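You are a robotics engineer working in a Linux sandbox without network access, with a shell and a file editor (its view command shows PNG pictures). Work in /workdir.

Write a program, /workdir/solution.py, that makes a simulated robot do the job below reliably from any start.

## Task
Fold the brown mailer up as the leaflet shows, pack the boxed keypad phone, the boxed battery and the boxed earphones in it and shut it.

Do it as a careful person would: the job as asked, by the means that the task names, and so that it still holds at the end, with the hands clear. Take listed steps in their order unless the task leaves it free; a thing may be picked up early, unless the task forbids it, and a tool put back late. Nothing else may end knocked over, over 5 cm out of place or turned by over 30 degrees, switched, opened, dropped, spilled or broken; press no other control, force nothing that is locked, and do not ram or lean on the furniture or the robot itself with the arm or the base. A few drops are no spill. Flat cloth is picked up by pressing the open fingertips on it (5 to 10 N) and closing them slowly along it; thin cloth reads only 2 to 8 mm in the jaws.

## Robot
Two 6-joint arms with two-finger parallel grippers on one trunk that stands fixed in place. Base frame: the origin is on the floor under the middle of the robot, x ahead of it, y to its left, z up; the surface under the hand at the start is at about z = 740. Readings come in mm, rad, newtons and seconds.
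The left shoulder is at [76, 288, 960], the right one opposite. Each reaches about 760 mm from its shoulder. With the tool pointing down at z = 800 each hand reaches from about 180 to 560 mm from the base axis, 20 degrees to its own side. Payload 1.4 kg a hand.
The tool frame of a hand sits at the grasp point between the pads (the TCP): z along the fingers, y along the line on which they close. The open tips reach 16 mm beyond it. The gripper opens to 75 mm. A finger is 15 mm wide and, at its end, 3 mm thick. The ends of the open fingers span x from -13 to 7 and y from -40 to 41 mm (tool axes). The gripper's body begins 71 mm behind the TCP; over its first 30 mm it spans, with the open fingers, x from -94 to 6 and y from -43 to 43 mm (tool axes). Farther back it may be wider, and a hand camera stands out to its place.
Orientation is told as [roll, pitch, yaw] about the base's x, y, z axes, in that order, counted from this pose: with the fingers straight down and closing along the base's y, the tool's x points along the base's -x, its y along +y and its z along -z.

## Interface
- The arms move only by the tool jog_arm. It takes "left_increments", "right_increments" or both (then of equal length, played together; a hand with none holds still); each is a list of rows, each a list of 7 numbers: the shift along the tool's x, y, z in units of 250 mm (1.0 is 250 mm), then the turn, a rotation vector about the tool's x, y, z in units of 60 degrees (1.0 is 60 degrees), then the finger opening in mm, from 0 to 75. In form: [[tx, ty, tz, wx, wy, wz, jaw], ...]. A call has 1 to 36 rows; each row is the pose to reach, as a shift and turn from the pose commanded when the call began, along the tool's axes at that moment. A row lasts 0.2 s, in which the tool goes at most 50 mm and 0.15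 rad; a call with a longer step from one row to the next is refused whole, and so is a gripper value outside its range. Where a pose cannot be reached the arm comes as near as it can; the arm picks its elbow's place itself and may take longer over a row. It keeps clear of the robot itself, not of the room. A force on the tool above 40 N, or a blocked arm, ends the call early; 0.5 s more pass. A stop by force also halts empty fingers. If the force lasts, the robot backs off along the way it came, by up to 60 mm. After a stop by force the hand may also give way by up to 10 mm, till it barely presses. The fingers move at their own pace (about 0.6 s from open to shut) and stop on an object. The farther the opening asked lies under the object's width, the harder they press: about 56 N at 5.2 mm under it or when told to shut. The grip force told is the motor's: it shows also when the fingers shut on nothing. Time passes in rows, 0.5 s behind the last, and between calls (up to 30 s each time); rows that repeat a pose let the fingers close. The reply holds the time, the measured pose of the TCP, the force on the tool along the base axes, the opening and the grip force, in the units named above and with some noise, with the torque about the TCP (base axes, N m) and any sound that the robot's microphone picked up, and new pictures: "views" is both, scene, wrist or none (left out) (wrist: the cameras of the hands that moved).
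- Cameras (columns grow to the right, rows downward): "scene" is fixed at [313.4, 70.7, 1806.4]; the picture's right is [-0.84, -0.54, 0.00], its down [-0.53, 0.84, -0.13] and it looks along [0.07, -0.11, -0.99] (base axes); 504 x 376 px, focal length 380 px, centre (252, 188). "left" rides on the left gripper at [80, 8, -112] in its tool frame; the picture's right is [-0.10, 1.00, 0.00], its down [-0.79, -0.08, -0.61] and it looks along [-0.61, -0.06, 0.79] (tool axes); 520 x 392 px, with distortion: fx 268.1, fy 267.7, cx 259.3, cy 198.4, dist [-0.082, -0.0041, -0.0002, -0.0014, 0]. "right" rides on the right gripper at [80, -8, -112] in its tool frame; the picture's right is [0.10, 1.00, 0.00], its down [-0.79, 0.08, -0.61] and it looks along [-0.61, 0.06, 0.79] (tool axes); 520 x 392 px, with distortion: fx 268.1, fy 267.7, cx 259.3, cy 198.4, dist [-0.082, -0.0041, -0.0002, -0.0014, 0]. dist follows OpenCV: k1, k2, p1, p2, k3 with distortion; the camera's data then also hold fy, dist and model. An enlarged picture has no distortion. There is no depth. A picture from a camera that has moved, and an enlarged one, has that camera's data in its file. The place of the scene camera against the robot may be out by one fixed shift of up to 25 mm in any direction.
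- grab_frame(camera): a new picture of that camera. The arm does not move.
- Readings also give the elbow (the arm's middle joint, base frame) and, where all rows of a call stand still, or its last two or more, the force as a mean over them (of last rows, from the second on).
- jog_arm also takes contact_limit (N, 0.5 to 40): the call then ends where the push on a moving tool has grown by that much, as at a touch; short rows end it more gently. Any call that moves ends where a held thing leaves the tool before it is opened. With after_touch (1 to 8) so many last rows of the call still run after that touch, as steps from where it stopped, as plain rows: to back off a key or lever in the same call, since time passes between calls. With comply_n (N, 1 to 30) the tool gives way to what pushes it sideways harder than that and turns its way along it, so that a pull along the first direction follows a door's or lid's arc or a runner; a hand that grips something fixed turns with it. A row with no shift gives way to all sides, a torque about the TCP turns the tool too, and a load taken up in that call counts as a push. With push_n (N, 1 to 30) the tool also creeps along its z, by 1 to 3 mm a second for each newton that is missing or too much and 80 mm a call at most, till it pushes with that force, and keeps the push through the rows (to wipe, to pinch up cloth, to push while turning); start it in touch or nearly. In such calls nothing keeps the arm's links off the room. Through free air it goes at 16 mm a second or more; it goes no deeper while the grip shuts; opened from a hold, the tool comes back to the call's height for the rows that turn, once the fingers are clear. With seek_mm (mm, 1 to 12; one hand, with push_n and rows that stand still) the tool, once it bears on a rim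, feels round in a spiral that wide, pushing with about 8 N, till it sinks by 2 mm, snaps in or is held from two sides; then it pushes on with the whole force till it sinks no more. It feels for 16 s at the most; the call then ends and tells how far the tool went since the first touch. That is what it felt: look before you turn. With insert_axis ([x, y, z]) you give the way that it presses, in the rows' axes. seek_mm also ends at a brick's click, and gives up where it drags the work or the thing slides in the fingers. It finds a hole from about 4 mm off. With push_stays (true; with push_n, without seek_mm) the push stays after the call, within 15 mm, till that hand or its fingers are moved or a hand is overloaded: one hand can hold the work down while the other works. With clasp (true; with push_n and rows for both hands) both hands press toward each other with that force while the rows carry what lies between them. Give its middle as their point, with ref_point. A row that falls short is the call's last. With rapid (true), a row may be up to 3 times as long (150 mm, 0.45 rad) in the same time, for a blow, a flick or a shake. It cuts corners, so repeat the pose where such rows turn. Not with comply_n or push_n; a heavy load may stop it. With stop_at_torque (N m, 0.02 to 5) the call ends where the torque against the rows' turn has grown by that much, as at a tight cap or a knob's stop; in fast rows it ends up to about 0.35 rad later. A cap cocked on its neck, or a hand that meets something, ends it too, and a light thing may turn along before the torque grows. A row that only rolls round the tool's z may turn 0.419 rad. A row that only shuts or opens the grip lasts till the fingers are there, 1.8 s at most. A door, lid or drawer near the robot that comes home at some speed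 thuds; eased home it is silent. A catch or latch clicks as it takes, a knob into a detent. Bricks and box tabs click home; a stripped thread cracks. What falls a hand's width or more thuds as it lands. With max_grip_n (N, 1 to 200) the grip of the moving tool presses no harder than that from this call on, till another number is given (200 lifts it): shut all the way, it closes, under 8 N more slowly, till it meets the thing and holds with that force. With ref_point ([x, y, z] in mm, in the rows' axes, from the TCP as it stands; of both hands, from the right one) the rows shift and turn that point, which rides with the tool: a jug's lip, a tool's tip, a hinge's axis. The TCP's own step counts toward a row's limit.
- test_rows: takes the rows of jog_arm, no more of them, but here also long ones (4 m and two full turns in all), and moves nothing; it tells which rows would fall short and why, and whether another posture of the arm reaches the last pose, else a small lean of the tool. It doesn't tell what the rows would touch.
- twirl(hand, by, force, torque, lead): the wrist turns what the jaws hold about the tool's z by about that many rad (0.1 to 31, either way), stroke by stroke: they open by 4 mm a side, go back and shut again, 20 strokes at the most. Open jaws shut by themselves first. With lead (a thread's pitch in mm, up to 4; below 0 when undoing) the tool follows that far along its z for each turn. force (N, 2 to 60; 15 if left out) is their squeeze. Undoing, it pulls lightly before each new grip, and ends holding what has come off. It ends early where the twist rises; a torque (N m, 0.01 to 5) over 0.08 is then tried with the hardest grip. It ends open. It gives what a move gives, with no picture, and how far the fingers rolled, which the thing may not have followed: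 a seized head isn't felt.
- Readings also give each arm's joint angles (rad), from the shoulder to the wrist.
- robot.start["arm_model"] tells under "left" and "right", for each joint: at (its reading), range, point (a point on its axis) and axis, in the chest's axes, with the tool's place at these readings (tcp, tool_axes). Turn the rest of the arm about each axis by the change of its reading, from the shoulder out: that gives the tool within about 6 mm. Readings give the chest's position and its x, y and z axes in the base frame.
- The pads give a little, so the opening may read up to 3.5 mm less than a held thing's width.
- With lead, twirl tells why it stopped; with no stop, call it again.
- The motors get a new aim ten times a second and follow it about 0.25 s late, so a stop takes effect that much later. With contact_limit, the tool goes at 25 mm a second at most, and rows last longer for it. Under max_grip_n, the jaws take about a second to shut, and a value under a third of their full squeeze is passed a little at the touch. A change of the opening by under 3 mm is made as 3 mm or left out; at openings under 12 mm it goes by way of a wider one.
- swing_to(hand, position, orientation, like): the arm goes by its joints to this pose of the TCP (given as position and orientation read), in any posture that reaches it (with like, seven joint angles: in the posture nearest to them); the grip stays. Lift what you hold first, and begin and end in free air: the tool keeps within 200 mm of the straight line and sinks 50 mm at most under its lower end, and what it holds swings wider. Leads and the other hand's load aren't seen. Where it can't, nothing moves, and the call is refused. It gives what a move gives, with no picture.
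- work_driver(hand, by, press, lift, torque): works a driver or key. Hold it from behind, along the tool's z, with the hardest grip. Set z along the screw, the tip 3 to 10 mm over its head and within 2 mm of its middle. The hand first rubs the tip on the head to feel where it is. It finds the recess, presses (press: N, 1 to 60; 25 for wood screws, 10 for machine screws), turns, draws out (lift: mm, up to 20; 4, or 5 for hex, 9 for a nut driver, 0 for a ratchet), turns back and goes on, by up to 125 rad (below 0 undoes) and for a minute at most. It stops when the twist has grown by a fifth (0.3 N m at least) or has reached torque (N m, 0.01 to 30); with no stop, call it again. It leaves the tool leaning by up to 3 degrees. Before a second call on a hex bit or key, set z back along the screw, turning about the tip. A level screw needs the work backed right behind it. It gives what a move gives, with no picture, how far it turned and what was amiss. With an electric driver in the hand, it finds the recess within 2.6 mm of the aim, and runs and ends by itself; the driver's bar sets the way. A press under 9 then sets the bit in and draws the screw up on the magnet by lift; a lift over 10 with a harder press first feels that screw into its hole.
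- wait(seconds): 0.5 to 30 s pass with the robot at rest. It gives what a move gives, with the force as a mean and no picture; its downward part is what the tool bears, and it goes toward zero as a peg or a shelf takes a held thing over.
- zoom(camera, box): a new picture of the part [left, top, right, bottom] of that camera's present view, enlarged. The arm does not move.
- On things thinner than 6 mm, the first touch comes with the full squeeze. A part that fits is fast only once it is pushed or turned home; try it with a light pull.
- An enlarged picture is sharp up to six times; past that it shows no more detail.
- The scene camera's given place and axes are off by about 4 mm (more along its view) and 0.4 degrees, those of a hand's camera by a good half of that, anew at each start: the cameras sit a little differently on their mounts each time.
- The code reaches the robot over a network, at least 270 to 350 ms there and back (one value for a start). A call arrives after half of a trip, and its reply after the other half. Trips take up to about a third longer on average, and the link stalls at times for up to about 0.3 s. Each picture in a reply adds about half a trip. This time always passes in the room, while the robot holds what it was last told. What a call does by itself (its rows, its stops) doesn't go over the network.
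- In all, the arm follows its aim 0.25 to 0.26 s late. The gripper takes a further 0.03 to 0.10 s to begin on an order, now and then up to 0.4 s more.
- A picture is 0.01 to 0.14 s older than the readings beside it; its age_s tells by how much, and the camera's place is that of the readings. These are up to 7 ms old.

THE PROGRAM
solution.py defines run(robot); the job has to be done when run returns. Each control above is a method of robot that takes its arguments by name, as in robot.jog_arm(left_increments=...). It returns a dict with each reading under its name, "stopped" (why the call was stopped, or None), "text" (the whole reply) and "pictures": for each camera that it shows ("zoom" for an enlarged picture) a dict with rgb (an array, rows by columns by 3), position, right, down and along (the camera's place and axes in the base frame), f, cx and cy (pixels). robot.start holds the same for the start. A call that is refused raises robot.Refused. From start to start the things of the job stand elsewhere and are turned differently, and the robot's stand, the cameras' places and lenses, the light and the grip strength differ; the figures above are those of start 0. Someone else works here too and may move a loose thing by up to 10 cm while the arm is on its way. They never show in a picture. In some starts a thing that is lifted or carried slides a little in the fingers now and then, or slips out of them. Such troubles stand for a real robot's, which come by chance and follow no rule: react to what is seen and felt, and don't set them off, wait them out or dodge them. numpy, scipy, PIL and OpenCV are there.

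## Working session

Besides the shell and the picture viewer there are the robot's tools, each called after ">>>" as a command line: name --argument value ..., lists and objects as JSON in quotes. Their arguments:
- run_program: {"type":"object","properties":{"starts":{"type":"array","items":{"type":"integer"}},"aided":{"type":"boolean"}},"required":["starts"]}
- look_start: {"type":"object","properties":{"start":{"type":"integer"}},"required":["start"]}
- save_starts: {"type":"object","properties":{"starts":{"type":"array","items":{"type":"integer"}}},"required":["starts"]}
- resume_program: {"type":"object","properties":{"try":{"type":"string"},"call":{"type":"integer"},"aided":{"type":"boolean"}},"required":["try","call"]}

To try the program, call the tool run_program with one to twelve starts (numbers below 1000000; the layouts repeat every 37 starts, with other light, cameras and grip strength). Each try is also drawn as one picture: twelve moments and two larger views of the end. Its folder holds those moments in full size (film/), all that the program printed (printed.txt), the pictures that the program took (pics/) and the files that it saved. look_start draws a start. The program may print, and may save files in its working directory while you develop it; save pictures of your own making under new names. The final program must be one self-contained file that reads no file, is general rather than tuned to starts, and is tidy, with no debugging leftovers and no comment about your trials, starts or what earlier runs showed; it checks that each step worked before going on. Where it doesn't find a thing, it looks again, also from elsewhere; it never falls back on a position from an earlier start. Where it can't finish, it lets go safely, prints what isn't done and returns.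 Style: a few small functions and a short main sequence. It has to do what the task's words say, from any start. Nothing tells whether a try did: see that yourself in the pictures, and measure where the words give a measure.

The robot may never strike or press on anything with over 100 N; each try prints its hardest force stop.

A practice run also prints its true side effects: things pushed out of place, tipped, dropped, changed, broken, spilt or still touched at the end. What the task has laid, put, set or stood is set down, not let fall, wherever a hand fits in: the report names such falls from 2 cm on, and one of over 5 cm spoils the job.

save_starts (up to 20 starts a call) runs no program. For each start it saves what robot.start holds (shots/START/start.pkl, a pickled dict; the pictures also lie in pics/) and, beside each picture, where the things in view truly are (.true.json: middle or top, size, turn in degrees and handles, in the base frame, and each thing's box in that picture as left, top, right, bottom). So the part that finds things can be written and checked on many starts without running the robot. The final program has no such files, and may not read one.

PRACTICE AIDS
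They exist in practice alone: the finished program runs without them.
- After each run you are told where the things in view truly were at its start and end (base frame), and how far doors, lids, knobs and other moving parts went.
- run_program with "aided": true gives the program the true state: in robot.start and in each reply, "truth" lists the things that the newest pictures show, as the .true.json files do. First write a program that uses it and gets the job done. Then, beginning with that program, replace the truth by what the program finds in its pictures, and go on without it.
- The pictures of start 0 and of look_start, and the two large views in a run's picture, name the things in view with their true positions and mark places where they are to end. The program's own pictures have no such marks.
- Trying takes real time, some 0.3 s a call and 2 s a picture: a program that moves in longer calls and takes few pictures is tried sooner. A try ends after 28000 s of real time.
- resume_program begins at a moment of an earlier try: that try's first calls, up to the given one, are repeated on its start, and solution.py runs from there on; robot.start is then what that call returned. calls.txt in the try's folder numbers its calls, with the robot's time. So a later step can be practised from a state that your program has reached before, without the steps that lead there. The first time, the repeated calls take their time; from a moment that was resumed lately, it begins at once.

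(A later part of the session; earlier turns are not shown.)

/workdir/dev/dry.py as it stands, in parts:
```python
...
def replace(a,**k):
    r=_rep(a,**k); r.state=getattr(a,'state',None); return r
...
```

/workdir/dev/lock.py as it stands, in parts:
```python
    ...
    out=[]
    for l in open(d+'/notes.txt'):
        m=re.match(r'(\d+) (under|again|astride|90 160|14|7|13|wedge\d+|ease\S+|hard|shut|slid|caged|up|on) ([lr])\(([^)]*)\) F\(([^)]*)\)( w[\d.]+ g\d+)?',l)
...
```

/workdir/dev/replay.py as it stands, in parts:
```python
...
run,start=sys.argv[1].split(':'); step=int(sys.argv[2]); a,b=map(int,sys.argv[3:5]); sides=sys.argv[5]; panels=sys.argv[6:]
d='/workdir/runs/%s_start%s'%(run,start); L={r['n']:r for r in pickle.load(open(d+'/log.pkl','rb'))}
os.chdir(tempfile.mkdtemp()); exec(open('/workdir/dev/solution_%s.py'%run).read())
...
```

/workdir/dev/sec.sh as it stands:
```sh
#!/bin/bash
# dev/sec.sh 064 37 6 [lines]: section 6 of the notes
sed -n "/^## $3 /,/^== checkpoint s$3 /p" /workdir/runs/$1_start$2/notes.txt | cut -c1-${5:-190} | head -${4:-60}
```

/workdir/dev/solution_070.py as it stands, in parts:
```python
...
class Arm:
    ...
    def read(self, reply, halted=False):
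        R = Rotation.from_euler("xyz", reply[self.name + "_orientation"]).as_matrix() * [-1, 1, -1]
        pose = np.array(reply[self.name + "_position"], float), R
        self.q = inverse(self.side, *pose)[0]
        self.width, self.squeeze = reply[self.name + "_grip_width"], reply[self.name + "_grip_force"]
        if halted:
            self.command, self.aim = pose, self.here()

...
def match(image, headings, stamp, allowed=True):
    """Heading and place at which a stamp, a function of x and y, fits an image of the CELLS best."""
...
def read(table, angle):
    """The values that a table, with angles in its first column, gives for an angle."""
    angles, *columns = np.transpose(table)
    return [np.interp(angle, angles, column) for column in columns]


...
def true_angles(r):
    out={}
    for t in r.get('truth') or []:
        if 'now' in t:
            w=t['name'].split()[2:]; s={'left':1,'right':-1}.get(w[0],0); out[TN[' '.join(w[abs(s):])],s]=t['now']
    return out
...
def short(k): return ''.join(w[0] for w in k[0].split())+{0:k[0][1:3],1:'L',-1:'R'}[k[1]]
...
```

```bash
cd /workdir; cat > /tmp/lift.py <<'E'
import sys,pickle,glob,re,os,tempfile,numpy as np
os.chdir(tempfile.mkdtemp()); exec(open('/workdir/dev/solution_070.py').read())
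for d in sorted(glob.glob('/workdir/runs/06[689]_start*')+glob.glob('/workdir/runs/070_start*')):
    if not os.path.exists(d+'/log.pkl'): continue
    L={r['n']:r for r in pickle.load(open(d+'/log.pkl','rb'))}
    lines=open(d+'/notes.txt').read().split('\n'); prev=None; k=0
    for l in lines:
        m=re.match(r'(\d+) lifted ([lr])\((\S+) (\S+) (\S+)\) F\((\S+) (\S+) (\S+)\)',l)
        if not m: continue
        n=int(m[1]); S=m[2].upper(); k=k+1 if prev==S else 1; prev=S
        if k>3: continue
        def T(a,b):
            t={}
            for i in range(a,b+1):
                if i in L: t.update({short(k):v for k,v in true_angles(L[i]).items()})
            return t
        b=T(n-60,n-2); a=T(n+1,n+3); c=T(n,n)
        print(d[-12:].split('/')[-1].replace('_start',':'),S,k,'F',m[6],m[7],m[8],'| fro',b.get('fro'),'bac',b.get('bac'),'fe',b.get('fe'+S),'be',b.get('be'+S),'| at',c.get('o'+S),c.get('r'+S),'| after',a.get('o'+S),a.get('r'+S))
E
python /tmp/lift.py
```

```text
066:40 L 1 F -0.5 -0.9 0.7 | fro 89.9 bac 86.5 fe 80.2 be 89.6 | at 53.5 18.5 | after 22.5 8.0
066:40 R 1 F -0.4 -0.9 1.7 | fro 90.8 bac 91.2 fe 82.3 be 81.0 | at 57.9 9.1 | after 25.0 0.9
066:41 L 1 F -0.2 -1.6 -0.7 | fro 90.0 bac 87.5 fe 80.4 be 78.6 | at 57.0 10.5 | after 24.2 2.0
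066:43 L 1 F 0.1 -1.4 -0.4 | fro 90.0 bac 90.0 fe 80.2 be 79.5 | at 55.4 13.6 | after 23.5 4.8
066:43 R 1 F -0.1 0.2 1.8 | fro 90.9 bac 91.2 fe 80.4 be 81.7 | at 3.5 None | after 3.6 11.0
066:43 R 2 F -0.3 0.2 1.6 | fro 90.3 bac 89.9 fe 80.6 be 81.9 | at 4.8 None | after 4.8 12.6
066:43 R 3 F -0.4 -0.3 1.9 | fro 90.3 bac 89.5 fe 80.6 be 81.9 | at None 14.9 | after 5.4 14.9
066:47 L 1 F -0.3 -1.1 0.3 | fro 90.1 bac 89.9 fe 80.4 be 79.4 | at 53.9 17.8 | after 22.5 7.5
066:47 R 1 F -0.3 -1.0 1.6 | fro 91.0 bac 91.2 fe 80.4 be 80.4 | at 45.3 29.2 | after 18.0 12.2
066:48 L 1 F -0.5 -1.0 0.8 | fro 89.9 bac 87.8 fe 80.2 be 79.3 | at 55.7 13.8 | after 23.7 5.5
066:48 R 1 F -0.6 -0.9 2.3 | fro 90.8 bac 91.2 fe 80.5 be 79.7 | at 57.7 9.2 | after 25.0 0.9
066:48 R 2 F -0.1 -1.1 0.7 | fro 90.4 bac 90.2 fe 80.7 be 79.9 | at 60.9 6.6 | after 26.4 1.0
066:51 L 1 F -0.2 -1.4 -0.1 | fro 90.0 bac 90.9 fe 80.4 be 80.1 | at 55.0 14.4 | after 23.3 6.0
066:51 R 1 F -0.3 -1.3 1.2 | fro 90.9 bac 91.2 fe 81.0 be 81.0 | at 54.8 14.4 | after 23.4 5.7
066:55 L 1 F -0.8 -1.1 1.0 | fro 89.7 bac 90.9 fe 81.1 be 80.9 | at 58.1 9.0 | after 25.2 0.9
066:55 R 1 F -0.4 -1.4 0.9 | fro 90.9 bac 91.2 fe 81.6 be 79.9 | at 57.2 9.2 | after 24.6 0.8
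066:58 L 1 F -0.5 -0.9 0.6 | fro 89.9 bac 90.1 fe 80.7 be 79.6 | at 57.7 10.7 | after 24.6 2.5
066:58 R 1 F -0.6 -0.5 1.8 | fro 90.9 bac 91.2 fe 80.7 be 80.0 | at 50.8 22.3 | after 21.1 9.6
066:59 L 1 F -0.6 -0.8 0.7 | fro 90.1 bac 89.4 fe 80.5 be 79.5 | at 53.2 19.6 | after 22.2 9.1
066:59 R 1 F -0.6 -0.8 2.0 | fro 91.0 bac 91.2 fe 80.5 be 79.7 | at 53.5 16.8 | after 22.7 6.8
066:70 L 1 F -0.6 -0.9 0.8 | fro 90.1 bac 89.6 fe 81.6 be 81.2 | at 57.8 10.8 | after 25.0 3.0
066:70 R 1 F -0.3 -1.0 1.1 | fro 90.9 bac 91.2 fe 81.0 be 80.3 | at 53.4 18.2 | after 22.5 7.9
068:2 L 1 F -0.4 -1.0 0.5 | fro 89.6 bac 91.2 fe 80.5 be 80.7 | at 57.0 13.8 | after 24.5 5.8
068:2 R 1 F -0.4 0.2 1.8 | fro 90.9 bac 91.2 fe 80.3 be 79.6 | at 5.5 None | after 5.5 10.7
068:2 R 2 F -0.3 -0.8 1.4 | fro 90.3 bac 88.6 fe 80.5 be 79.8 | at 42.8 34.0 | after 16.4 15.0
068:24 L 1 F -0.2 -1.1 0.5 | fro 91.2 bac 92.1 fe 81.2 be 80.9 | at 53.5 17.9 | after 22.6 7.9
068:24 R 1 F -0.5 -1.1 1.3 | fro 90.9 bac 91.2 fe 81.2 be 82.0 | at 53.5 18.0 | after 22.7 8.0
068:34 L 1 F -0.1 -1.2 -0.1 | fro 89.6 bac 89.9 fe 80.6 be 80.8 | at 58.1 10.9 | after 24.9 3.0
068:34 R 1 F -0.6 -0.7 1.7 | fro 90.9 bac 91.2 fe 81.5 be 80.2 | at 55.8 13.1 | after 23.9 4.6
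068:41 L 1 F -0.3 -1.1 0.5 | fro 90.1 bac 90.9 fe 80.3 be 79.0 | at 54.9 16.8 | after 22.9 7.8
068:41 R 1 F -0.7 -0.8 2.5 | fro 90.9 bac 91.2 fe 79.7 be 80.2 | at 49.4 24.0 | after 19.9 10.3
068:43 L 1 F -0.1 -1.4 -0.2 | fro 89.8 bac 89.0 fe 81.0 be 80.2 | at 58.1 8.9 | after 24.9 0.9
068:43 R 1 F -0.4 -1.2 1.2 | fro 90.6 bac 91.2 fe 81.5 be 81.1 | at 57.3 10.5 | after 24.7 2.5
068:44 L 1 F -0.0 -1.3 -0.4 | fro 89.6 bac 89.2 fe 80.2 be 79.8 | at 58.4 9.0 | after 24.9 0.9
068:44 R 1 F -0.5 -1.0 1.6 | fro 90.9 bac 91.2 fe 81.0 be 80.6 | at 50.5 22.0 | after 21.0 10.0
068:48 L 1 F 0.4 -0.8 -0.6 | fro 90.3 bac 89.2 fe 79.1 be 79.8 | at 5.4 9.8 | after 5.4 9.8
068:48 L 2 F 0.5 -1.7 -0.6 | fro 90.2 bac 87.6 fe 79.2 be 79.8 | at 45.0 30.6 | after 17.1 13.2
068:48 R 1 F -0.1 -1.1 1.2 | fro 90.8 bac 91.2 fe 80.5 be 79.9 | at 49.0 24.9 | after 19.9 10.8
068:49 L 1 F -0.2 -1.1 0.1 | fro 90.0 bac 88.8 fe 80.8 be 81.4 | at 57.0 13.4 | after 24.3 5.3
068:49 R 1 F -0.3 -1.1 1.6 | fro 90.8 bac 91.2 fe 80.9 be 81.1 | at 53.2 16.7 | after 22.3 7.1
068:93 L 1 F -0.3 -1.3 0.2 | fro 90.2 bac 89.9 fe 80.3 be 81.4 | at 54.7 15.5 | after 23.2 6.6
068:93 R 1 F -0.1 0.0 1.5 | fro 91.0 bac 91.2 fe 80.7 be 80.0 | at 2.3 None | after 2.3 7.0
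068:93 R 2 F -0.1 -1.2 0.9 | fro 90.7 bac 89.7 fe 80.9 be 80.2 | at 48.9 25.7 | after 20.1 12.4
069:100 L 1 F -0.4 -1.1 0.0 | fro 90.0 bac 90.2 fe 82.0 be 79.7 | at 58.7 8.7 | after 25.5 0.9
069:100 R 1 F -0.3 -1.0 1.2 | fro 91.0 bac 91.2 fe 81.0 be 80.7 | at 51.0 20.9 | after 21.0 9.3
069:130 L 1 F -0.4 -1.0 0.7 | fro 90.0 bac 89.6 fe 81.3 be 81.1 | at 56.7 14.2 | after 24.3 5.9
069:130 R 1 F 0.0 -1.5 0.9 | fro 90.9 bac 91.2 fe 80.5 be 80.1 | at 52.9 17.4 | after 22.1 7.4
069:61 L 1 F -0.3 -1.2 0.0 | fro 90.5 bac 91.0 fe 81.7 be 79.5 | at 57.2 11.2 | after 24.6 3.2
069:61 R 1 F -0.2 -1.5 0.9 | fro 90.9 bac 91.2 fe 81.0 be 81.3 | at 56.1 12.0 | after 23.9 4.0
069:66 L 1 F -0.5 -1.1 0.7 | fro 89.9 bac 91.0 fe 80.7 be 79.7 | at 56.9 12.3 | after 24.1 4.2
069:66 R 1 F -0.1 -1.0 1.3 | fro 90.9 bac 91.2 fe 81.2 be 80.1 | at 46.7 28.9 | after 18.7 12.6
069:78 L 1 F -0.6 -0.9 0.6 | fro 89.8 bac 91.3 fe 80.7 be 80.4 | at 56.9 13.9 | after 24.3 5.5
069:78 R 1 F -0.3 -1.0 1.2 | fro 91.0 bac 91.2 fe 80.7 be 81.2 | at 49.7 23.3 | after 20.6 9.9
069:82 L 1 F -0.4 -1.2 0.2 | fro 89.8 bac 91.1 fe 80.3 be 79.1 | at 56.8 11.3 | after 24.2 3.1
069:82 R 1 F -0.1 -0.0 1.7 | fro 91.0 bac 91.2 fe 80.8 be 80.1 | at None None | after 0.8 -0.1
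069:82 R 2 F -0.3 -1.0 1.3 | fro 90.7 bac 90.6 fe 80.8 be 80.3 | at 48.1 26.6 | after 19.5 11.6
069:88 L 1 F -0.4 -1.2 0.3 | fro 89.8 bac 86.0 fe 80.0 be 80.9 | at 56.7 12.4 | after 24.3 4.5
069:88 R 1 F -0.4 -0.7 2.2 | fro 90.9 bac 91.2 fe 80.9 be 80.0 | at 48.0 26.9 | after 19.5 12.0
069:91 L 1 F -0.3 -1.2 0.4 | fro 89.8 bac 89.4 fe 80.8 be 81.2 | at 56.9 10.3 | after 24.5 2.0
069:91 R 1 F -0.6 -0.9 1.6 | fro 90.9 bac 91.2 fe 81.2 be 80.6 | at 53.9 17.5 | after 23.0 7.9
069:96 L 1 F -0.3 -1.0 1.0 | fro 90.5 bac 91.6 fe 80.7 be 80.7 | at 45.8 30.1 | after 18.2 13.0
069:96 R 1 F -0.3 0.3 1.9 | fro 91.0 bac 91.2 fe 80.7 be 78.8 | at 2.6 None | after 2.6 6.9
069:96 R 2 F -0.7 -0.8 2.2 | fro 90.5 bac 89.2 fe 80.9 be 79.1 | at 43.7 31.5 | after 17.0 13.5
070:104 L 1 F -0.5 -1.0 0.5 | fro 90.1 bac 90.9 fe 81.2 be 81.5 | at 56.5 12.6 | after 23.9 4.3
070:104 R 1 F -0.8 -0.2 2.5 | fro 90.9 bac 91.2 fe 80.6 be 80.0 | at 50.5 23.0 | after 20.9 9.9
070:106 L 1 F -0.4 -1.0 0.4 | fro 89.6 bac 88.7 fe 79.9 be 80.3 | at 56.8 12.5 | after 24.0 4.4
070:106 R 1 F -0.7 -1.0 1.7 | fro 90.9 bac 91.2 fe 80.8 be 80.2 | at 55.9 12.7 | after 23.7 4.1
070:109 L 1 F -0.5 -0.9 0.9 | fro 89.8 bac 89.1 fe 80.5 be 80.3 | at 56.5 13.5 | after 23.9 5.5
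070:109 R 1 F -0.3 -0.9 1.5 | fro 90.9 bac 91.2 fe 80.8 be 80.1 | at 49.4 24.4 | after 20.2 10.6
070:110 L 1 F -0.4 -1.1 0.2 | fro 90.0 bac 89.9 fe 80.9 be 80.5 | at 57.7 11.0 | after 24.9 3.3
070:110 R 1 F -0.6 -0.7 1.4 | fro 90.9 bac 91.2 fe 81.0 be 80.1 | at 51.5 19.4 | after 21.3 8.4
070:78 L 1 F -0.5 -1.0 0.7 | fro 89.9 bac 92.0 fe 80.6 be 81.7 | at 55.4 15.1 | after 23.4 6.5
070:78 R 1 F -0.6 -0.8 1.5 | fro 90.9 bac 91.2 fe 81.1 be 81.7 | at 54.5 16.6 | after 22.9 7.4
070:87 L 1 F -0.4 -1.0 1.0 | fro 89.9 bac 91.1 fe 81.1 be 80.4 | at 58.5 8.7 | after 25.3 0.9
070:87 R 1 F 0.1 -0.1 1.1 | fro 90.9 bac 91.2 fe 80.3 be 80.0 | at 3.1 None | after 3.1 9.8
070:87 R 2 F 0.3 -0.2 0.9 | fro 90.2 bac 89.5 fe 80.5 be 80.2 | at 4.1 None | after 4.1 10.8
070:87 R 3 F 0.1 -0.0 1.4 | fro 90.3 bac 89.1 fe 80.5 be 80.2 | at 5.1 None | after 5.1 12.0
070:89 L 1 F -0.4 -1.1 0.3 | fro 89.9 bac 89.2 fe 80.7 be 81.1 | at 53.5 18.6 | after 22.4 8.1
070:89 R 1 F -0.2 -1.1 1.0 | fro 90.9 bac 91.2 fe 81.8 be 80.0 | at 52.1 19.4 | after 22.0 8.6
070:90 L 1 F -0.6 -1.0 1.4 | fro 89.8 bac 89.1 fe 80.9 be 79.5 | at 56.3 13.6 | after 23.9 5.4
070:90 R 1 F -0.1 0.0 1.5 | fro 90.9 bac 91.2 fe 80.1 be 79.5 | at None None | after 2.1 7.1
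070:90 R 2 F -0.1 0.1 1.5 | fro 90.4 bac 89.6 fe 80.3 be 79.7 | at 4.4 None | after 4.4 10.4
070:90 R 3 F -0.6 0.6 2.5 | fro 90.3 bac 88.7 fe 80.3 be 79.7 | at 5.5 None | after 5.5 11.7
```

```bash
cd /workdir; dev/sec.sh 070 60 3 34 200; echo; dev/sec.sh 070 62 2 26 200; echo;  dev/sec.sh 070 64 3 26 200; grep -h " down " runs/070_start*/notes.txt runs/069_start*/notes.txt | awk '{print $5}' | tr -d ')' | sort -n | uniq -c | tr '\n' ';'
```

```text
## 3 raising the front wall
192  see 243 (420.6 -117.8) 12.4 /(430 -116) 13 fro=2.2/None
195  see 257 (470.0 -63.1) 3.3 /(479 -62) 4 fro=1.6/None
199 3 l(-110 92 12) F(1.1 -3.6 3.0) w75.1 g2 M(479 -62) h4 t0 feL=19 bac=84 fro=10.5 beR=-21.4 lid=0.3 wR=1.2
224 pried l(-68 91 48) F(4.6 -6.5 3.5) w75.1 g2 M(493 -63) h-2 t4 feL=15.7 bac=85.3 fro=45.4 oR=4.3
226  see 118 (477.7 -64.8) -0.7 /(488 -63) 0 fro=19.6/20.0 feL=3.0/9.1
229  see 307 (478.3 -65.3) -0.7 /(488 -64) 0 fro=19.6/None
271 peak l(-21 64 5) F(2.7 -1.8 -5.5) r(29 21 2) F(-0.9 -1.9 -6.8) M(512 -60) h-14 t0 fro=108.4 bac=82.2 feL=5.6 oR=0.2 rL=1.2 beL=-21.4
274  see 321 (503.5 -62.3) -14.8 /(512 -60) -14 fro=69.1/64.5 feL=-29.0/6.2 feR=-0.8/0.5
  STOP 276 stopped in row 13 (left hand): the arm was blocked; the commanded pose is now the measured one
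276 TROUBLE an arm met something unforeseen @raise_wall:1094 survey:971 measure:749 views:743 move:713 l(-85 182 151) F(0.0 0.0 0.0) r(-40 193 132) F(0.0 -0.0 0.0)  
286  see 38 (530.5 -71.4) -22.1 /(512 -60) -14 
286 found 38 (530.5 -71.4) -22.1  fro=64.5
286 TROUBLE the mailer is not to be found @find_again:863 l(-389 275 156) F(-0.4 0.0 3.2) r(-144 337 162) F(0.1 0.2 -1.8)  
296  see 41 (530.2 -71.4) -22.2 /(512 -60) -14 
296 found 41 (530.2 -71.4) -22.2  
296 TROUBLE the mailer is not to be found @find_again:863 l(-389 275 157) F(-0.5 -0.3 2.8) r(-143 338 163) F(-0.1 0.1 -2.5)  
306  see 40 (530.4 -70.6) -22.1 /(512 -60) -14 
306 found 40 (530.4 -70.6) -22.1  
306 TROUBLE the mailer is not to be found @find_again:863 l(-390 275 156) F(-0.5 -0.4 3.4) r(-143 338 162) F(-0.1 0.2 -2.4)  
316  see 40 (530.1 -71.0) -22.2 /(512 -60) -14 
316 found 40 (530.1 -71.0) -22.2  
316 TROUBLE the mailer is not to be found @find_again:863 l(-390 275 156) F(-0.4 -0.3 3.4) r(-143 338 162) F(-0.1 0.1 -1.6)  
326  see 48 (518.5 -68.9) -18.7 /(512 -60) -14 
326 found 48 (518.5 -68.9) -18.7  
326 TROUBLE the mailer is not to be found @find_again:863 l(-361 300 157) F(-0.4 -0.3 2.8) r(-151 327 161) F(-0.1 0.0 -1.1)  
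FAILED raising the front wall

## 2 raising the back wall
122  see 400 (442.5 -175.8) 2.0 /(444 -173) 2 bac=-0.2/None
125  see 381 (448.1 -169.5) 7.1 /(448 -167) 7 bac=-0.1/0.0
132  see 166 (448.7 -169.1) 7.0 /(448 -167) 7 beL=5.4/6.0
139  see 170 (450.2 -169.0) 6.4 /(449 -167) 6 beL=30.1/31.3
143 3 l(110 92 12) F(0.1 -3.5 3.3) w75.0 g0 M(451 -167) h6 t0 beL=33.8 bac=8.6
163 pried l(83 90 45) F(0.1 -0.3 0.2) w75.0 g0 M(452 -168) h5 t0 beL=35.7 bac=0
165  see 162 (452.0 -170.6) 4.9 /(452 -168) 5 bac=0.0/0.0 beL=31.4/33.0
168  see 399 (451.2 -169.8) 4.9 /(452 -168) 5 bac=-0.1/None
171  see 378 (450.0 -167.0) 7.9 /(450 -165) 8 bac=-0.2/0.0
175 3 l(120 71 62) F(0.2 -2.0 0.3) w75.0 g0 M(451 -165) h8 t0 beL=61.5
193 pried l(84 89 45) F(-0.4 1.1 0.8) w75.0 g0  beL=26.6
195  see 167 (450.3 -168.4) 7.5 /(451 -165) 8 bac=-0.1/0.1 beL=25.0/26.5
198  see 391 (450.3 -167.4) 7.5 /(451 -165) 8 bac=-0.2/None
202 3 l(119 83 37) F(-0.2 -3.0 1.2) w75.0 g0 M(453 -166) h6 t0 beL=105.1
220 pried l(85 89 44) F(0.1 -0.4 -0.0) w75.0 g0 M(453 -165) h6 t0 beL=26.5
222  see 162 (452.5 -168.1) 6.3 /(453 -165) 6 bac=-0.0/0.1 beL=25.4/26.5
225  see 399 (452.6 -167.1) 6.4 /(453 -165) 6 bac=-0.1/None
229 3 l(113 92 16) F(0.7 -4.5 2.5) w75.0 g1 M(456 -166) h5 t0 beL=74.6 bac=6.7
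233 pried l(127 94 31) F(-0.8 -4.3 -6.4) w74.4 g0  beL=62.5 bac=-0
235  see 169 (452.9 -168.8) 5.9 /(454 -165) 6 bac=-0.1/0.5 beL=35.9/37.6
238  see 404 (453.2 -167.5) 6.0 /(454 -165) 6 bac=-0.1/None
242 3 l(120 73 51) F(-1.5 0.3 1.3) w75.0 g0 M(455 -165) h6 t0 beL=98.4 bac=1
261 pried l(84 91 45) F(0.4 -0.9 -0.1) w75.0 g0  beL=25.4
263  see 167 (454.4 -168.2) 5.4 /(455 -165) 6 bac=-0.0/0.2 beL=24.0/25.4
266  see 396 (454.2 -167.4) 5.5 /(455 -165) 6 bac=-0.2/None

## 3 raising the front wall
169  see 203 (420.2 -115.0) 11.1 /(428 -115) 11 fro=2.0/None
172  see 201 (466.8 -64.9) 5.4 /(474 -65) 5 fro=1.2/None
176 3 l(-119 105 -3) F(2.8 -9.5 1.5) w75.1 g0 M(475 -72) h10 t0 feL=3.1 bac=82.7 lid=0.2
197 pried l(-67 93 47) F(0.5 -0.7 0.6) w75.1 g0 M(477 -74) h12 t0 feL=74.8
199  see 74 (456.9 -40.2) 13.7 /(475 -73) 12 fro=21.2/0.0 feL=42.0/None
202  see 210 (467.7 -72.3) 12.4 /(475 -73) 12 fro=0.7/None
205  see 226 (473.4 -59.9) 5.1 /(481 -59) 5 fro=0.5/None
212  see 90 (472.2 -59.0) 4.7 /(481 -59) 5 feR=17.4/18.8
216 3 r(-108 94 10) F(0.5 -3.6 2.8) w75.1 g0 M(481 -60) h5 t0 feR=23.3 fro=7.5 feL=40.7
243 pried r(-68 92 48) F(4.5 -7.7 4.2) w75.1 g0 M(486 -59) h7 t1 feR=34.8 fro=70.7 oL=1.3
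245  see 102 (477.3 -57.5) 7.1 /(486 -59) 7 fro=35.7/36.9 feR=20.2/20.3
248  see 212 (478.9 -57.5) 6.9 /(486 -59) 7 fro=35.7/None
298 peak l(-21 64 7) F(2.7 -0.9 -4.2) r(38 31 6) F(-1.4 -3.7 -7.9) M(520 -68) h-9 t0 bac=80.4 fro=93.7 feL=38.3 feR=20.1 oL=-0
301  see 267 (511.8 -67.1) -9.0 /(520 -68) -9 fro=51.7/None feL=62.8/38.3 feR=21.3/20.1
339 peak l(-19 63 7) F(2.2 -0.6 -3.5) r(39 29 5) F(-1.2 -3.5 -7.8) M(556 -85) h-28 t0 fro=87.7 feL=36.1
342  see 330 (548.9 -81.5) -27.7 /(555 -85) -28 fro=50.8/55.3 feL=52.1/36.1 feR=19.0/19.9
  STOP 344 stopped in row 5 (left hand): the arm was blocked; the commanded pose is now the measured one
344 TROUBLE an arm met something unforeseen @raise_wall:1094 survey:971 measure:749 views:743 move:713 l(-147 155 147) F(0.0 0.0 0.0) r(-18 176 118) F(0.0 -0.0 0.0) M(555 -85) h-28 t0 fro=55.3
354  see 198 (553.2 -83.0) -27.4 /(555 -85) -28 
354 found 198 (553.2 -83.0) -27.4  
  STOP 355 stopped in row 8 (left hand): the arm was blocked; the commanded pose is now the measured one
355 TROUBLE an arm met something unforeseen @raise_wall:1094 survey:971 measure:749 views:743 move:713 l(-208 213 153) F(0.0 0.0 0.0) r(-86 259 146) F(0.0 -0.0 0.0)  
  STOP 357 stopped in row 5 (left hand): the arm was blocked; the commanded pose is now the measured one
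365  see 196 (552.2 -82.2) -27.4 /(555 -85) -28 
365 found 196 (552.2 -82.2) -27.4  
      5 11;     13 12;     14 13;      5 14;      5 15;      1 16;      1 17;      1 22;      3 23;      4 24;      4 25;      3 26;      1 27;      1 30;      1 32;      1 33;      2 34;      4 35;      3 36;      8 37;      4 38;      6 39;      3 41;      1 42;      1 78;
```

```bash
cd /workdir; python dev/replay.py 070:102 3 166 192 lr fro feL 2>&1 | cut -c1-215 | awk 'NR%2==1' ; echo; python dev/replay.py 070:60 3 230 271 lr fro feL 2>&1 | cut -c1-215| awk 'NR%3==1'
```

```text
166 l aim(-97 160 6) f(0.0 0.0 0.0) tip(-97 158 3) F(-1.6 2.8 1.0) w75 | r aim(5 28 5) f(-1.5 -4.0 -17.0) tip(-7 25 1) F(-0.4 -3.4 -17.5) w0 | fro=0.0 feL=10.0 M(464 20) 2 t0
168 l aim(-107 98 5) f(0.3 -4.0 5.0) tip(-107 91 9) F(-1.2 0.4 3.8) w75 | r aim(5 28 5) f(-1.5 -4.0 -17.0) tip(-7 25 1) F(-0.4 -3.4 -17.5) w0 | fro=10.0 feL=20.2 M(464 20) 2 t0
170 l aim(-105 92 15) f(1.1 -0.3 5.9) tip(-105 91 12) F(-0.3 1.6 5.2) w75 | r aim(5 28 5) f(-1.5 -4.0 -17.0) tip(-7 25 1) F(-0.4 -3.4 -17.5) w0 | fro=13.0 feL=21.2 M(465 20) 2 t0
172 l aim(-102 92 22) f(-0.1 3.2 8.4) tip(-100 95 16) F(-1.1 2.5 7.4) w75 | r aim(5 28 5) f(-1.5 -4.0 -17.0) tip(-6 24 2) F(-0.7 -3.1 -17.3) w0 | fro=14.7 feL=21.0 M(467 21) 1 t1
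174 l aim(-102 92 22) f(-1.3 3.0 8.4) tip(-100 94 16) F(-2.5 3.1 7.7) w75 | r aim(5 28 5) f(-1.5 -4.0 -17.0) tip(-6 24 2) F(-0.7 -3.1 -17.3) w0 | fro=14.7 feL=21.0 M(467 21) 1 t1
176 l aim(-99 91 29) f(-1.5 4.1 7.8) tip(-99 95 19) F(-2.1 3.3 7.8) w75 | r aim(5 28 5) f(-1.5 -4.0 -17.0) tip(-6 23 3) F(-0.5 -3.2 -17.6) w0 | fro=15.9 feL=20.9 M(467 22) 0 t2
178 l aim(-99 91 29) f(-2.0 3.6 8.0) tip(-101 95 21) F(-2.6 3.1 8.1) w75 | r aim(5 28 5) f(-1.5 -4.0 -17.0) tip(-6 23 3) F(-0.5 -3.2 -17.7) w0 | fro=17.0 feL=20.8 M(467 22) 0 t2
180 l aim(-93 90 35) f(-1.1 2.5 8.6) tip(-98 95 26) F(-0.5 0.1 6.9) w75 | r aim(5 28 5) f(-1.5 -4.0 -17.0) tip(-6 23 4) F(-0.5 -3.2 -17.8) w0 | fro=21.4 feL=20.9 M(468 22) 0 t2
182 l aim(-93 90 35) f(-0.2 0.1 9.0) tip(-97 95 29) F(0.5 -2.3 7.2) w75 | r aim(5 28 5) f(-1.5 -4.0 -17.0) tip(-6 23 4) F(-0.4 -3.3 -17.9) w0 | fro=24.8 feL=20.9 M(468 22) 0 t2
184 l aim(-87 90 41) f(1.6 -2.3 8.6) tip(-91 93 37) F(2.9 -5.4 5.1) w75 | r aim(5 28 5) f(-1.5 -4.0 -17.0) tip(-6 23 3) F(-0.4 -3.2 -17.7) w0 | fro=41.2 feL=19.6 M(468 22) 0 t2
186 l aim(-80 90 44) f(2.4 -3.8 7.1) tip(-81 90 42) F(2.1 -4.2 4.3) w75 | r aim(5 28 5) f(-1.5 -4.0 -17.0) tip(-5 23 2) F(-0.9 -2.9 -16.9) w0 | fro=58.8 feL=17.8 M(468 22) 0 t1
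188 l aim(-68 90 49) f(1.9 -1.9 7.8) tip(-62 76 67) F(0.9 1.6 4.7) w75 | r aim(5 28 5) f(-1.5 -4.0 -17.0) tip(-3 22 1) F(-1.6 -2.3 -15.6) w0 | fro=79.6 feL=12.5 M(473 23) -3 t0
190 l aim(-68 90 49) f(-2.7 5.4 5.8) tip(-63 89 55) F(-1.7 3.2 1.6) w75 | r aim(5 28 5) f(-1.5 -4.0 -17.0) tip(-4 22 1) F(-1.6 -2.3 -15.6) w0 | fro=36.5 feL=12.4 M(473 23) -3 t0
192 l aim(-97 171 31) f(0.0 0.0 0.0) tip(-99 169 24) F(-2.8 3.7 1.0) w75 | r aim(5 28 5) f(-1.5 -4.0 -17.0) tip(-4 22 1) F(-1.6 -2.3 -15.6) w0 | fro=26.9 feL=8.7 M(473 23) -3 t0

230 l aim(-51 201 140) f(0.0 0.0 0.0) tip(-51 200 141) F(-0.0 0.0 -0.0) w0 | r aim(-10 170 110) f(0.0 -0.0 0.0) tip(-11 172 107) F(-0.1 0.1 0.4) w0 | fro=None feL=9.1 M(488 -64) 0 t0
233 l aim(-113 65 18) f(2.2 0.0 2.0) tip(-112 62 21) F(1.5 0.7 2.1) w0 | r aim(30 25 5) f(-1.0 -3.0 -16.0) tip(21 24 -2) F(-1.1 -2.2 -14.3) w0 | fro=28.7 feL=9.1 M(488 -63) 0 t0
236 l aim(-108 65 25) f(3.2 -1.6 0.6) tip(-103 66 29) F(2.5 -2.2 0.1) w0 | r aim(30 25 5) f(-1.0 -3.0 -16.0) tip(23 23 -2) F(-1.6 -2.0 -13.7) w0 | fro=36.9 feL=9.1 M(491 -62) -2 t0
239 l aim(-100 65 31) f(2.1 -0.9 1.7) tip(-104 67 28) F(2.5 -1.0 2.0) w0 | r aim(30 25 5) f(-1.1 -3.0 -16.0) tip(23 23 -2) F(-1.9 -1.9 -13.5) w0 | fro=35.3 feL=9.1 M(491 -62) -2 t0
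242 l aim(-92 65 38) f(4.3 -1.5 1.5) tip(-96 69 35) F(5.4 -2.8 0.3) w0 | r aim(30 25 5) f(-1.2 -3.0 -16.0) tip(23 23 -2) F(-2.1 -1.8 -13.3) w0 | fro=44.4 feL=9.1 M(492 -62) -2 t0
245 l aim(-83 65 41) f(7.0 -5.5 -3.7) tip(-69 64 50) F(5.0 -5.3 -3.1) w0 | r aim(30 25 5) f(-1.3 -3.0 -16.0) tip(24 24 -2) F(-2.1 -2.2 -13.4) w0 | fro=71.5 feL=9.1 M(495 -63) -3 t0
248 l aim(-74 65 45) f(3.4 -4.0 -4.3) tip(-80 63 44) F(4.4 -4.3 -5.0) w0 | r aim(30 25 5) f(-1.4 -3.0 -16.0) tip(24 24 -2) F(-2.3 -2.1 -13.3) w0 | fro=62.1 feL=9.1 M(495 -63) -3 t0
251 l aim(-66 65 45) f(5.5 -4.1 -8.6) tip(-81 66 43) F(7.3 -4.8 -10.1) w0 | r aim(30 25 5) f(-1.4 -3.0 -16.0) tip(24 24 -2) F(-2.3 -2.1 -13.3) w0 | fro=61.9 feL=9.1 M(495 -63) -4 t0
254 l aim(-58 65 46) f(5.2 -3.9 -11.5) tip(-45 63 40) F(1.4 -1.1 -5.0) w0 | r aim(30 25 5) f(-1.3 -3.0 -16.0) tip(24 24 -2) F(-2.2 -2.1 -13.3) w0 | fro=102.7 feL=8.9 M(495 -63) -4 t0
257 l aim(-58 65 46) f(0.8 0.7 -1.9) tip(-66 66 40) F(1.6 1.1 -0.6) w0 | r aim(30 25 5) f(-1.3 -3.0 -16.0) tip(24 24 -2) F(-2.2 -2.1 -13.3) w0 | fro=86.0 feL=8.8 M(495 -63) -4 t0
260 l aim(-48 65 43) f(2.3 0.9 -2.0) tip(-52 66 42) F(2.7 0.6 -1.6) w0 | r aim(30 25 5) f(-1.1 -3.0 -15.9) tip(24 24 -2) F(-2.1 -2.1 -13.2) w0 | fro=97.9 feL=8.8 M(495 -63) -4 t0
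263 l aim(-33 65 35) f(3.0 0.2 -2.8) tip(-31 64 36) F(2.7 0.1 -2.4) w0 | r aim(30 25 5) f(-0.8 -3.0 -13.6) tip(25 24 -0) F(-1.3 -2.3 -11.7) w0 | fro=117.8 feL=7.4 M(495 -63) -4 t1
266 l aim(-23 65 24) f(2.4 -0.7 -2.5) tip(-15 66 26) F(1.4 -0.8 -2.2) w0 | r aim(30 25 5) f(-0.5 -3.0 -10.2) tip(28 21 1) F(-1.3 -1.8 -7.8) w0 | fro=107.6 feL=5.9 M(512 -60) -14 t0
269 l aim(-18 65 11) f(0.2 -0.8 -1.8) tip(-23 62 13) F(1.3 -1.0 -3.0) w0 | r aim(30 25 5) f(-0.1 -3.0 -9.0) tip(29 21 2) F(-1.1 -1.8 -6.7) w0 | fro=105.4 feL=6.2 M(512 -60) -14 t0
```

```bash
cd /workdir; for s in 78 89 104 106 109 110; do echo "== $s: $(grep -c TROUBLE runs/070_start$s/notes.txt) $(grep '== checkpoint' runs/070_start$s/notes.txt | awk '{printf "%s:%d ", $3, $4-p; p=$4}')"; dev/sec.sh 070 $s 11 20 200 | grep -E "see|peak|broken" | sed -E 's/ [lr]\([^)]*\)//; s/w[0-9.]+ g[0-9]+//' | cut -c1-110;  dev/sec.sh 070 $s 14 30 200 | grep -E "see"; done; grep -h "real" runs/070_start89/notes.txt | tr '\n' ' '
```

```text
== 78: 0 s0:10 s1:52 s2:90 s3:109 s4:55 s5:53 s6:69 s7:69 s8:13 s9:13 s10:13 s11:50 s12:22 s13:25 s14:45 
547  see 362 (420.8 21.2) 0.9 /(420 18) 1 lid=6.2/0.3 tuc=-11.0/-0.5
571 peak True F(-3.7 0.2 -3.3) M(417 16) h4 t0 tuc=46.1 lid=3.5 bac=91.2
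572 broken F(1.5 -0.8 -8.5)   
593 peak True F(2.5 -0.2 -3.5) M(420 19) h2 t0 tuc=140.8 bac=90.3
596  see 341 (420.8 20.9) 1.6 /(420 18) 1 lid=7.4/1.1 tuc=75.1/76.8
644  see 441 (418.7 21.3) 0.8 /(417 18) 1 lid=1.0/-1.2 tuc=77.4/76.6
688  see 473 (401.2 20.8) -1.5 /(403 19) -1 lid=87.8/None tuc=91.0/None
== 89: 0 s0:10 s1:54 s2:78 s3:89 s4:54 s5:53 s6:67 s7:68 s8:28 s9:13 s10:23 s11:47 s12:21 s13:24 s14:39 
538  see 388 (416.8 4.6) 1.0 /(417 9) 1 lid=3.5/-0.3 tuc=1.0/0.1
562 peak True F(-3.9 0.0 -4.5) M(414 7) h4 t0 tuc=46.5 wR=1.8 lid=2.9 bac=90.7
563 broken F(1.0 -0.9 -9.2)   
581 peak True F(2.8 0.5 -3.2) M(420 11) h1 t0 tuc=138.4 wR=0.4 bac=89.6
584  see 415 (420.6 7.2) 0.6 /(420 11) 1 lid=5.2/1.0 tuc=74.6/75.5
630  see 466 (419.4 6.9) 0.8 /(419 11) 1 lid=-0.9/-1.4 tuc=78.4/75.4
668  see 468 (404.8 8.7) -1.3 /(406 13) -1 lid=87.8/None tuc=91.0/None
== 104: 0 s0:10 s1:30 s2:81 s3:123 s4:55 s5:53 s6:75 s7:69 s8:13 s9:13 s10:13 s11:53 s12:26 s13:24 s14:49 
536  see 445 (417.1 -11.4) -0.5 /(429 -10) 0 lid=4.8/0.2 tuc=-4.0/0.0
558 peak True F(-4.3 0.2 -4.1) M(423 -12) h3 t0 tuc=42.4 wR=1.7 lid=2.5 bac=91.1
559 broken F(1.8 -1.2 -8.4)   
585 peak True F(1.5 -1.7 -2.4) M(429 -9) h0 t0 tuc=143.1 wR=0.4 bac=90
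588  see 417 (417.4 -9.0) -0.5 /(428 -9) 0 lid=5.5/0.2 tuc=80.2/81.8
639  see 490 (412.3 -9.7) -1.7 /(424 -8) -1 lid=-0.2/-1.4 tuc=83.9/81.6
687  see 413 (391.0 -7.4) -2.6 /(406 -6) -3 lid=88.0/None tuc=91.0/None
== 106: 0 s0:10 s1:39 s2:102 s3:114 s4:55 s5:54 s6:68 s7:67 s8:13 s9:13 s10:13 s11:49 s12:24 s13:26 s14:44 
549  see 391 (424.6 22.0) 1.2 /(424 23) 1 lid=4.2/0.4 tuc=-1.6/0.1
569 peak True F(-4.8 -0.7 -4.9) M(420 21) h4 t0 tuc=42.9 wR=1.4 lid=3 bac=90.8
570 broken F(1.6 -1.3 -8.3)   
594 peak True F(2.1 -1.6 -2.9) M(425 24) h2 t0 tuc=142.4 wR=0.4 bac=89.8
597  see 428 (423.5 24.1) 1.5 /(425 24) 1 lid=4.1/1.0 tuc=77.0/77.1
648  see 507 (419.3 23.1) 1.0 /(420 24) 1 lid=-1.7/-1.3 tuc=81.1/76.9
691  see 514 (405.1 26.4) -0.3 /(408 26) 0 lid=87.7/None tuc=87.6/None
== 109: 0 s0:10 s1:24 s2:77 s3:87 s4:54 s5:53 s6:72 s7:65 s8:13 s9:13 s10:13 s11:55 s12:21 s13:29 s14:36 
482  see 419 (421.9 0.4) 0.5 /(422 0) 1 lid=4.8/0.3 tuc=-6.0/-0.0
506 peak False F(0.6 0.8 -2.3) M(420 -1) h3 t0 tuc=68 wR=1.8 bac=91
507 broken F(1.0 -0.4 -8.7)   
533 peak True F(2.0 -1.0 -1.9) M(427 3) h-1 t0 tuc=136.5 wR=-0.6 bac=89.7
536  see 425 (425.4 3.4) -0.1 /(426 2) 0 lid=5.6/1.5 tuc=78.2/79.5
587  see 470 (426.0 2.2) -1.0 /(427 2) 0 lid=-1.2/-1.3 tuc=81.7/79.4
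622  see 533 (410.2 4.9) -1.9 /(412 4) -2 lid=87.4/None tuc=87.5/None
== 110: 0 s0:10 s1:31 s2:80 s3:87 s4:54 s5:54 s6:68 s7:69 s8:14 s9:13 s10:13 s11:50 s12:21 s13:25 s14:39 
494  see 369 (421.1 19.4) -0.5 /(425 22) 0 lid=5.3/0.1 tuc=-2.2/0.0
516 peak True F(-5.4 -0.4 -4.9) M(420 19) h3 t0 tuc=39.3 wR=1.8 lid=3.3 bac=91
517 broken F(1.2 -0.6 -8.3)   
540 peak True F(2.5 -1.7 -3.1) M(425 22) h0 t0 tuc=144.2
543  see 423 (419.7 21.2) -0.3 /(425 22) 0 lid=5.8/0.9 tuc=74.6/75.4
590  see 508 (416.1 20.7) -0.3 /(420 23) 0 lid=-2.3/-1.4 tuc=79.7/75.3
628  see 423 (396.1 25.1) -0.0 /(403 27) 0 lid=88.1/None tuc=91.0/None
   real 82    real 372    real 744    real 1125    real 1410    real 1708    real 2120    real 2522    real 2649    real 2702    real 2800    real 3043    real 3173    real 3315    real 3460 
```

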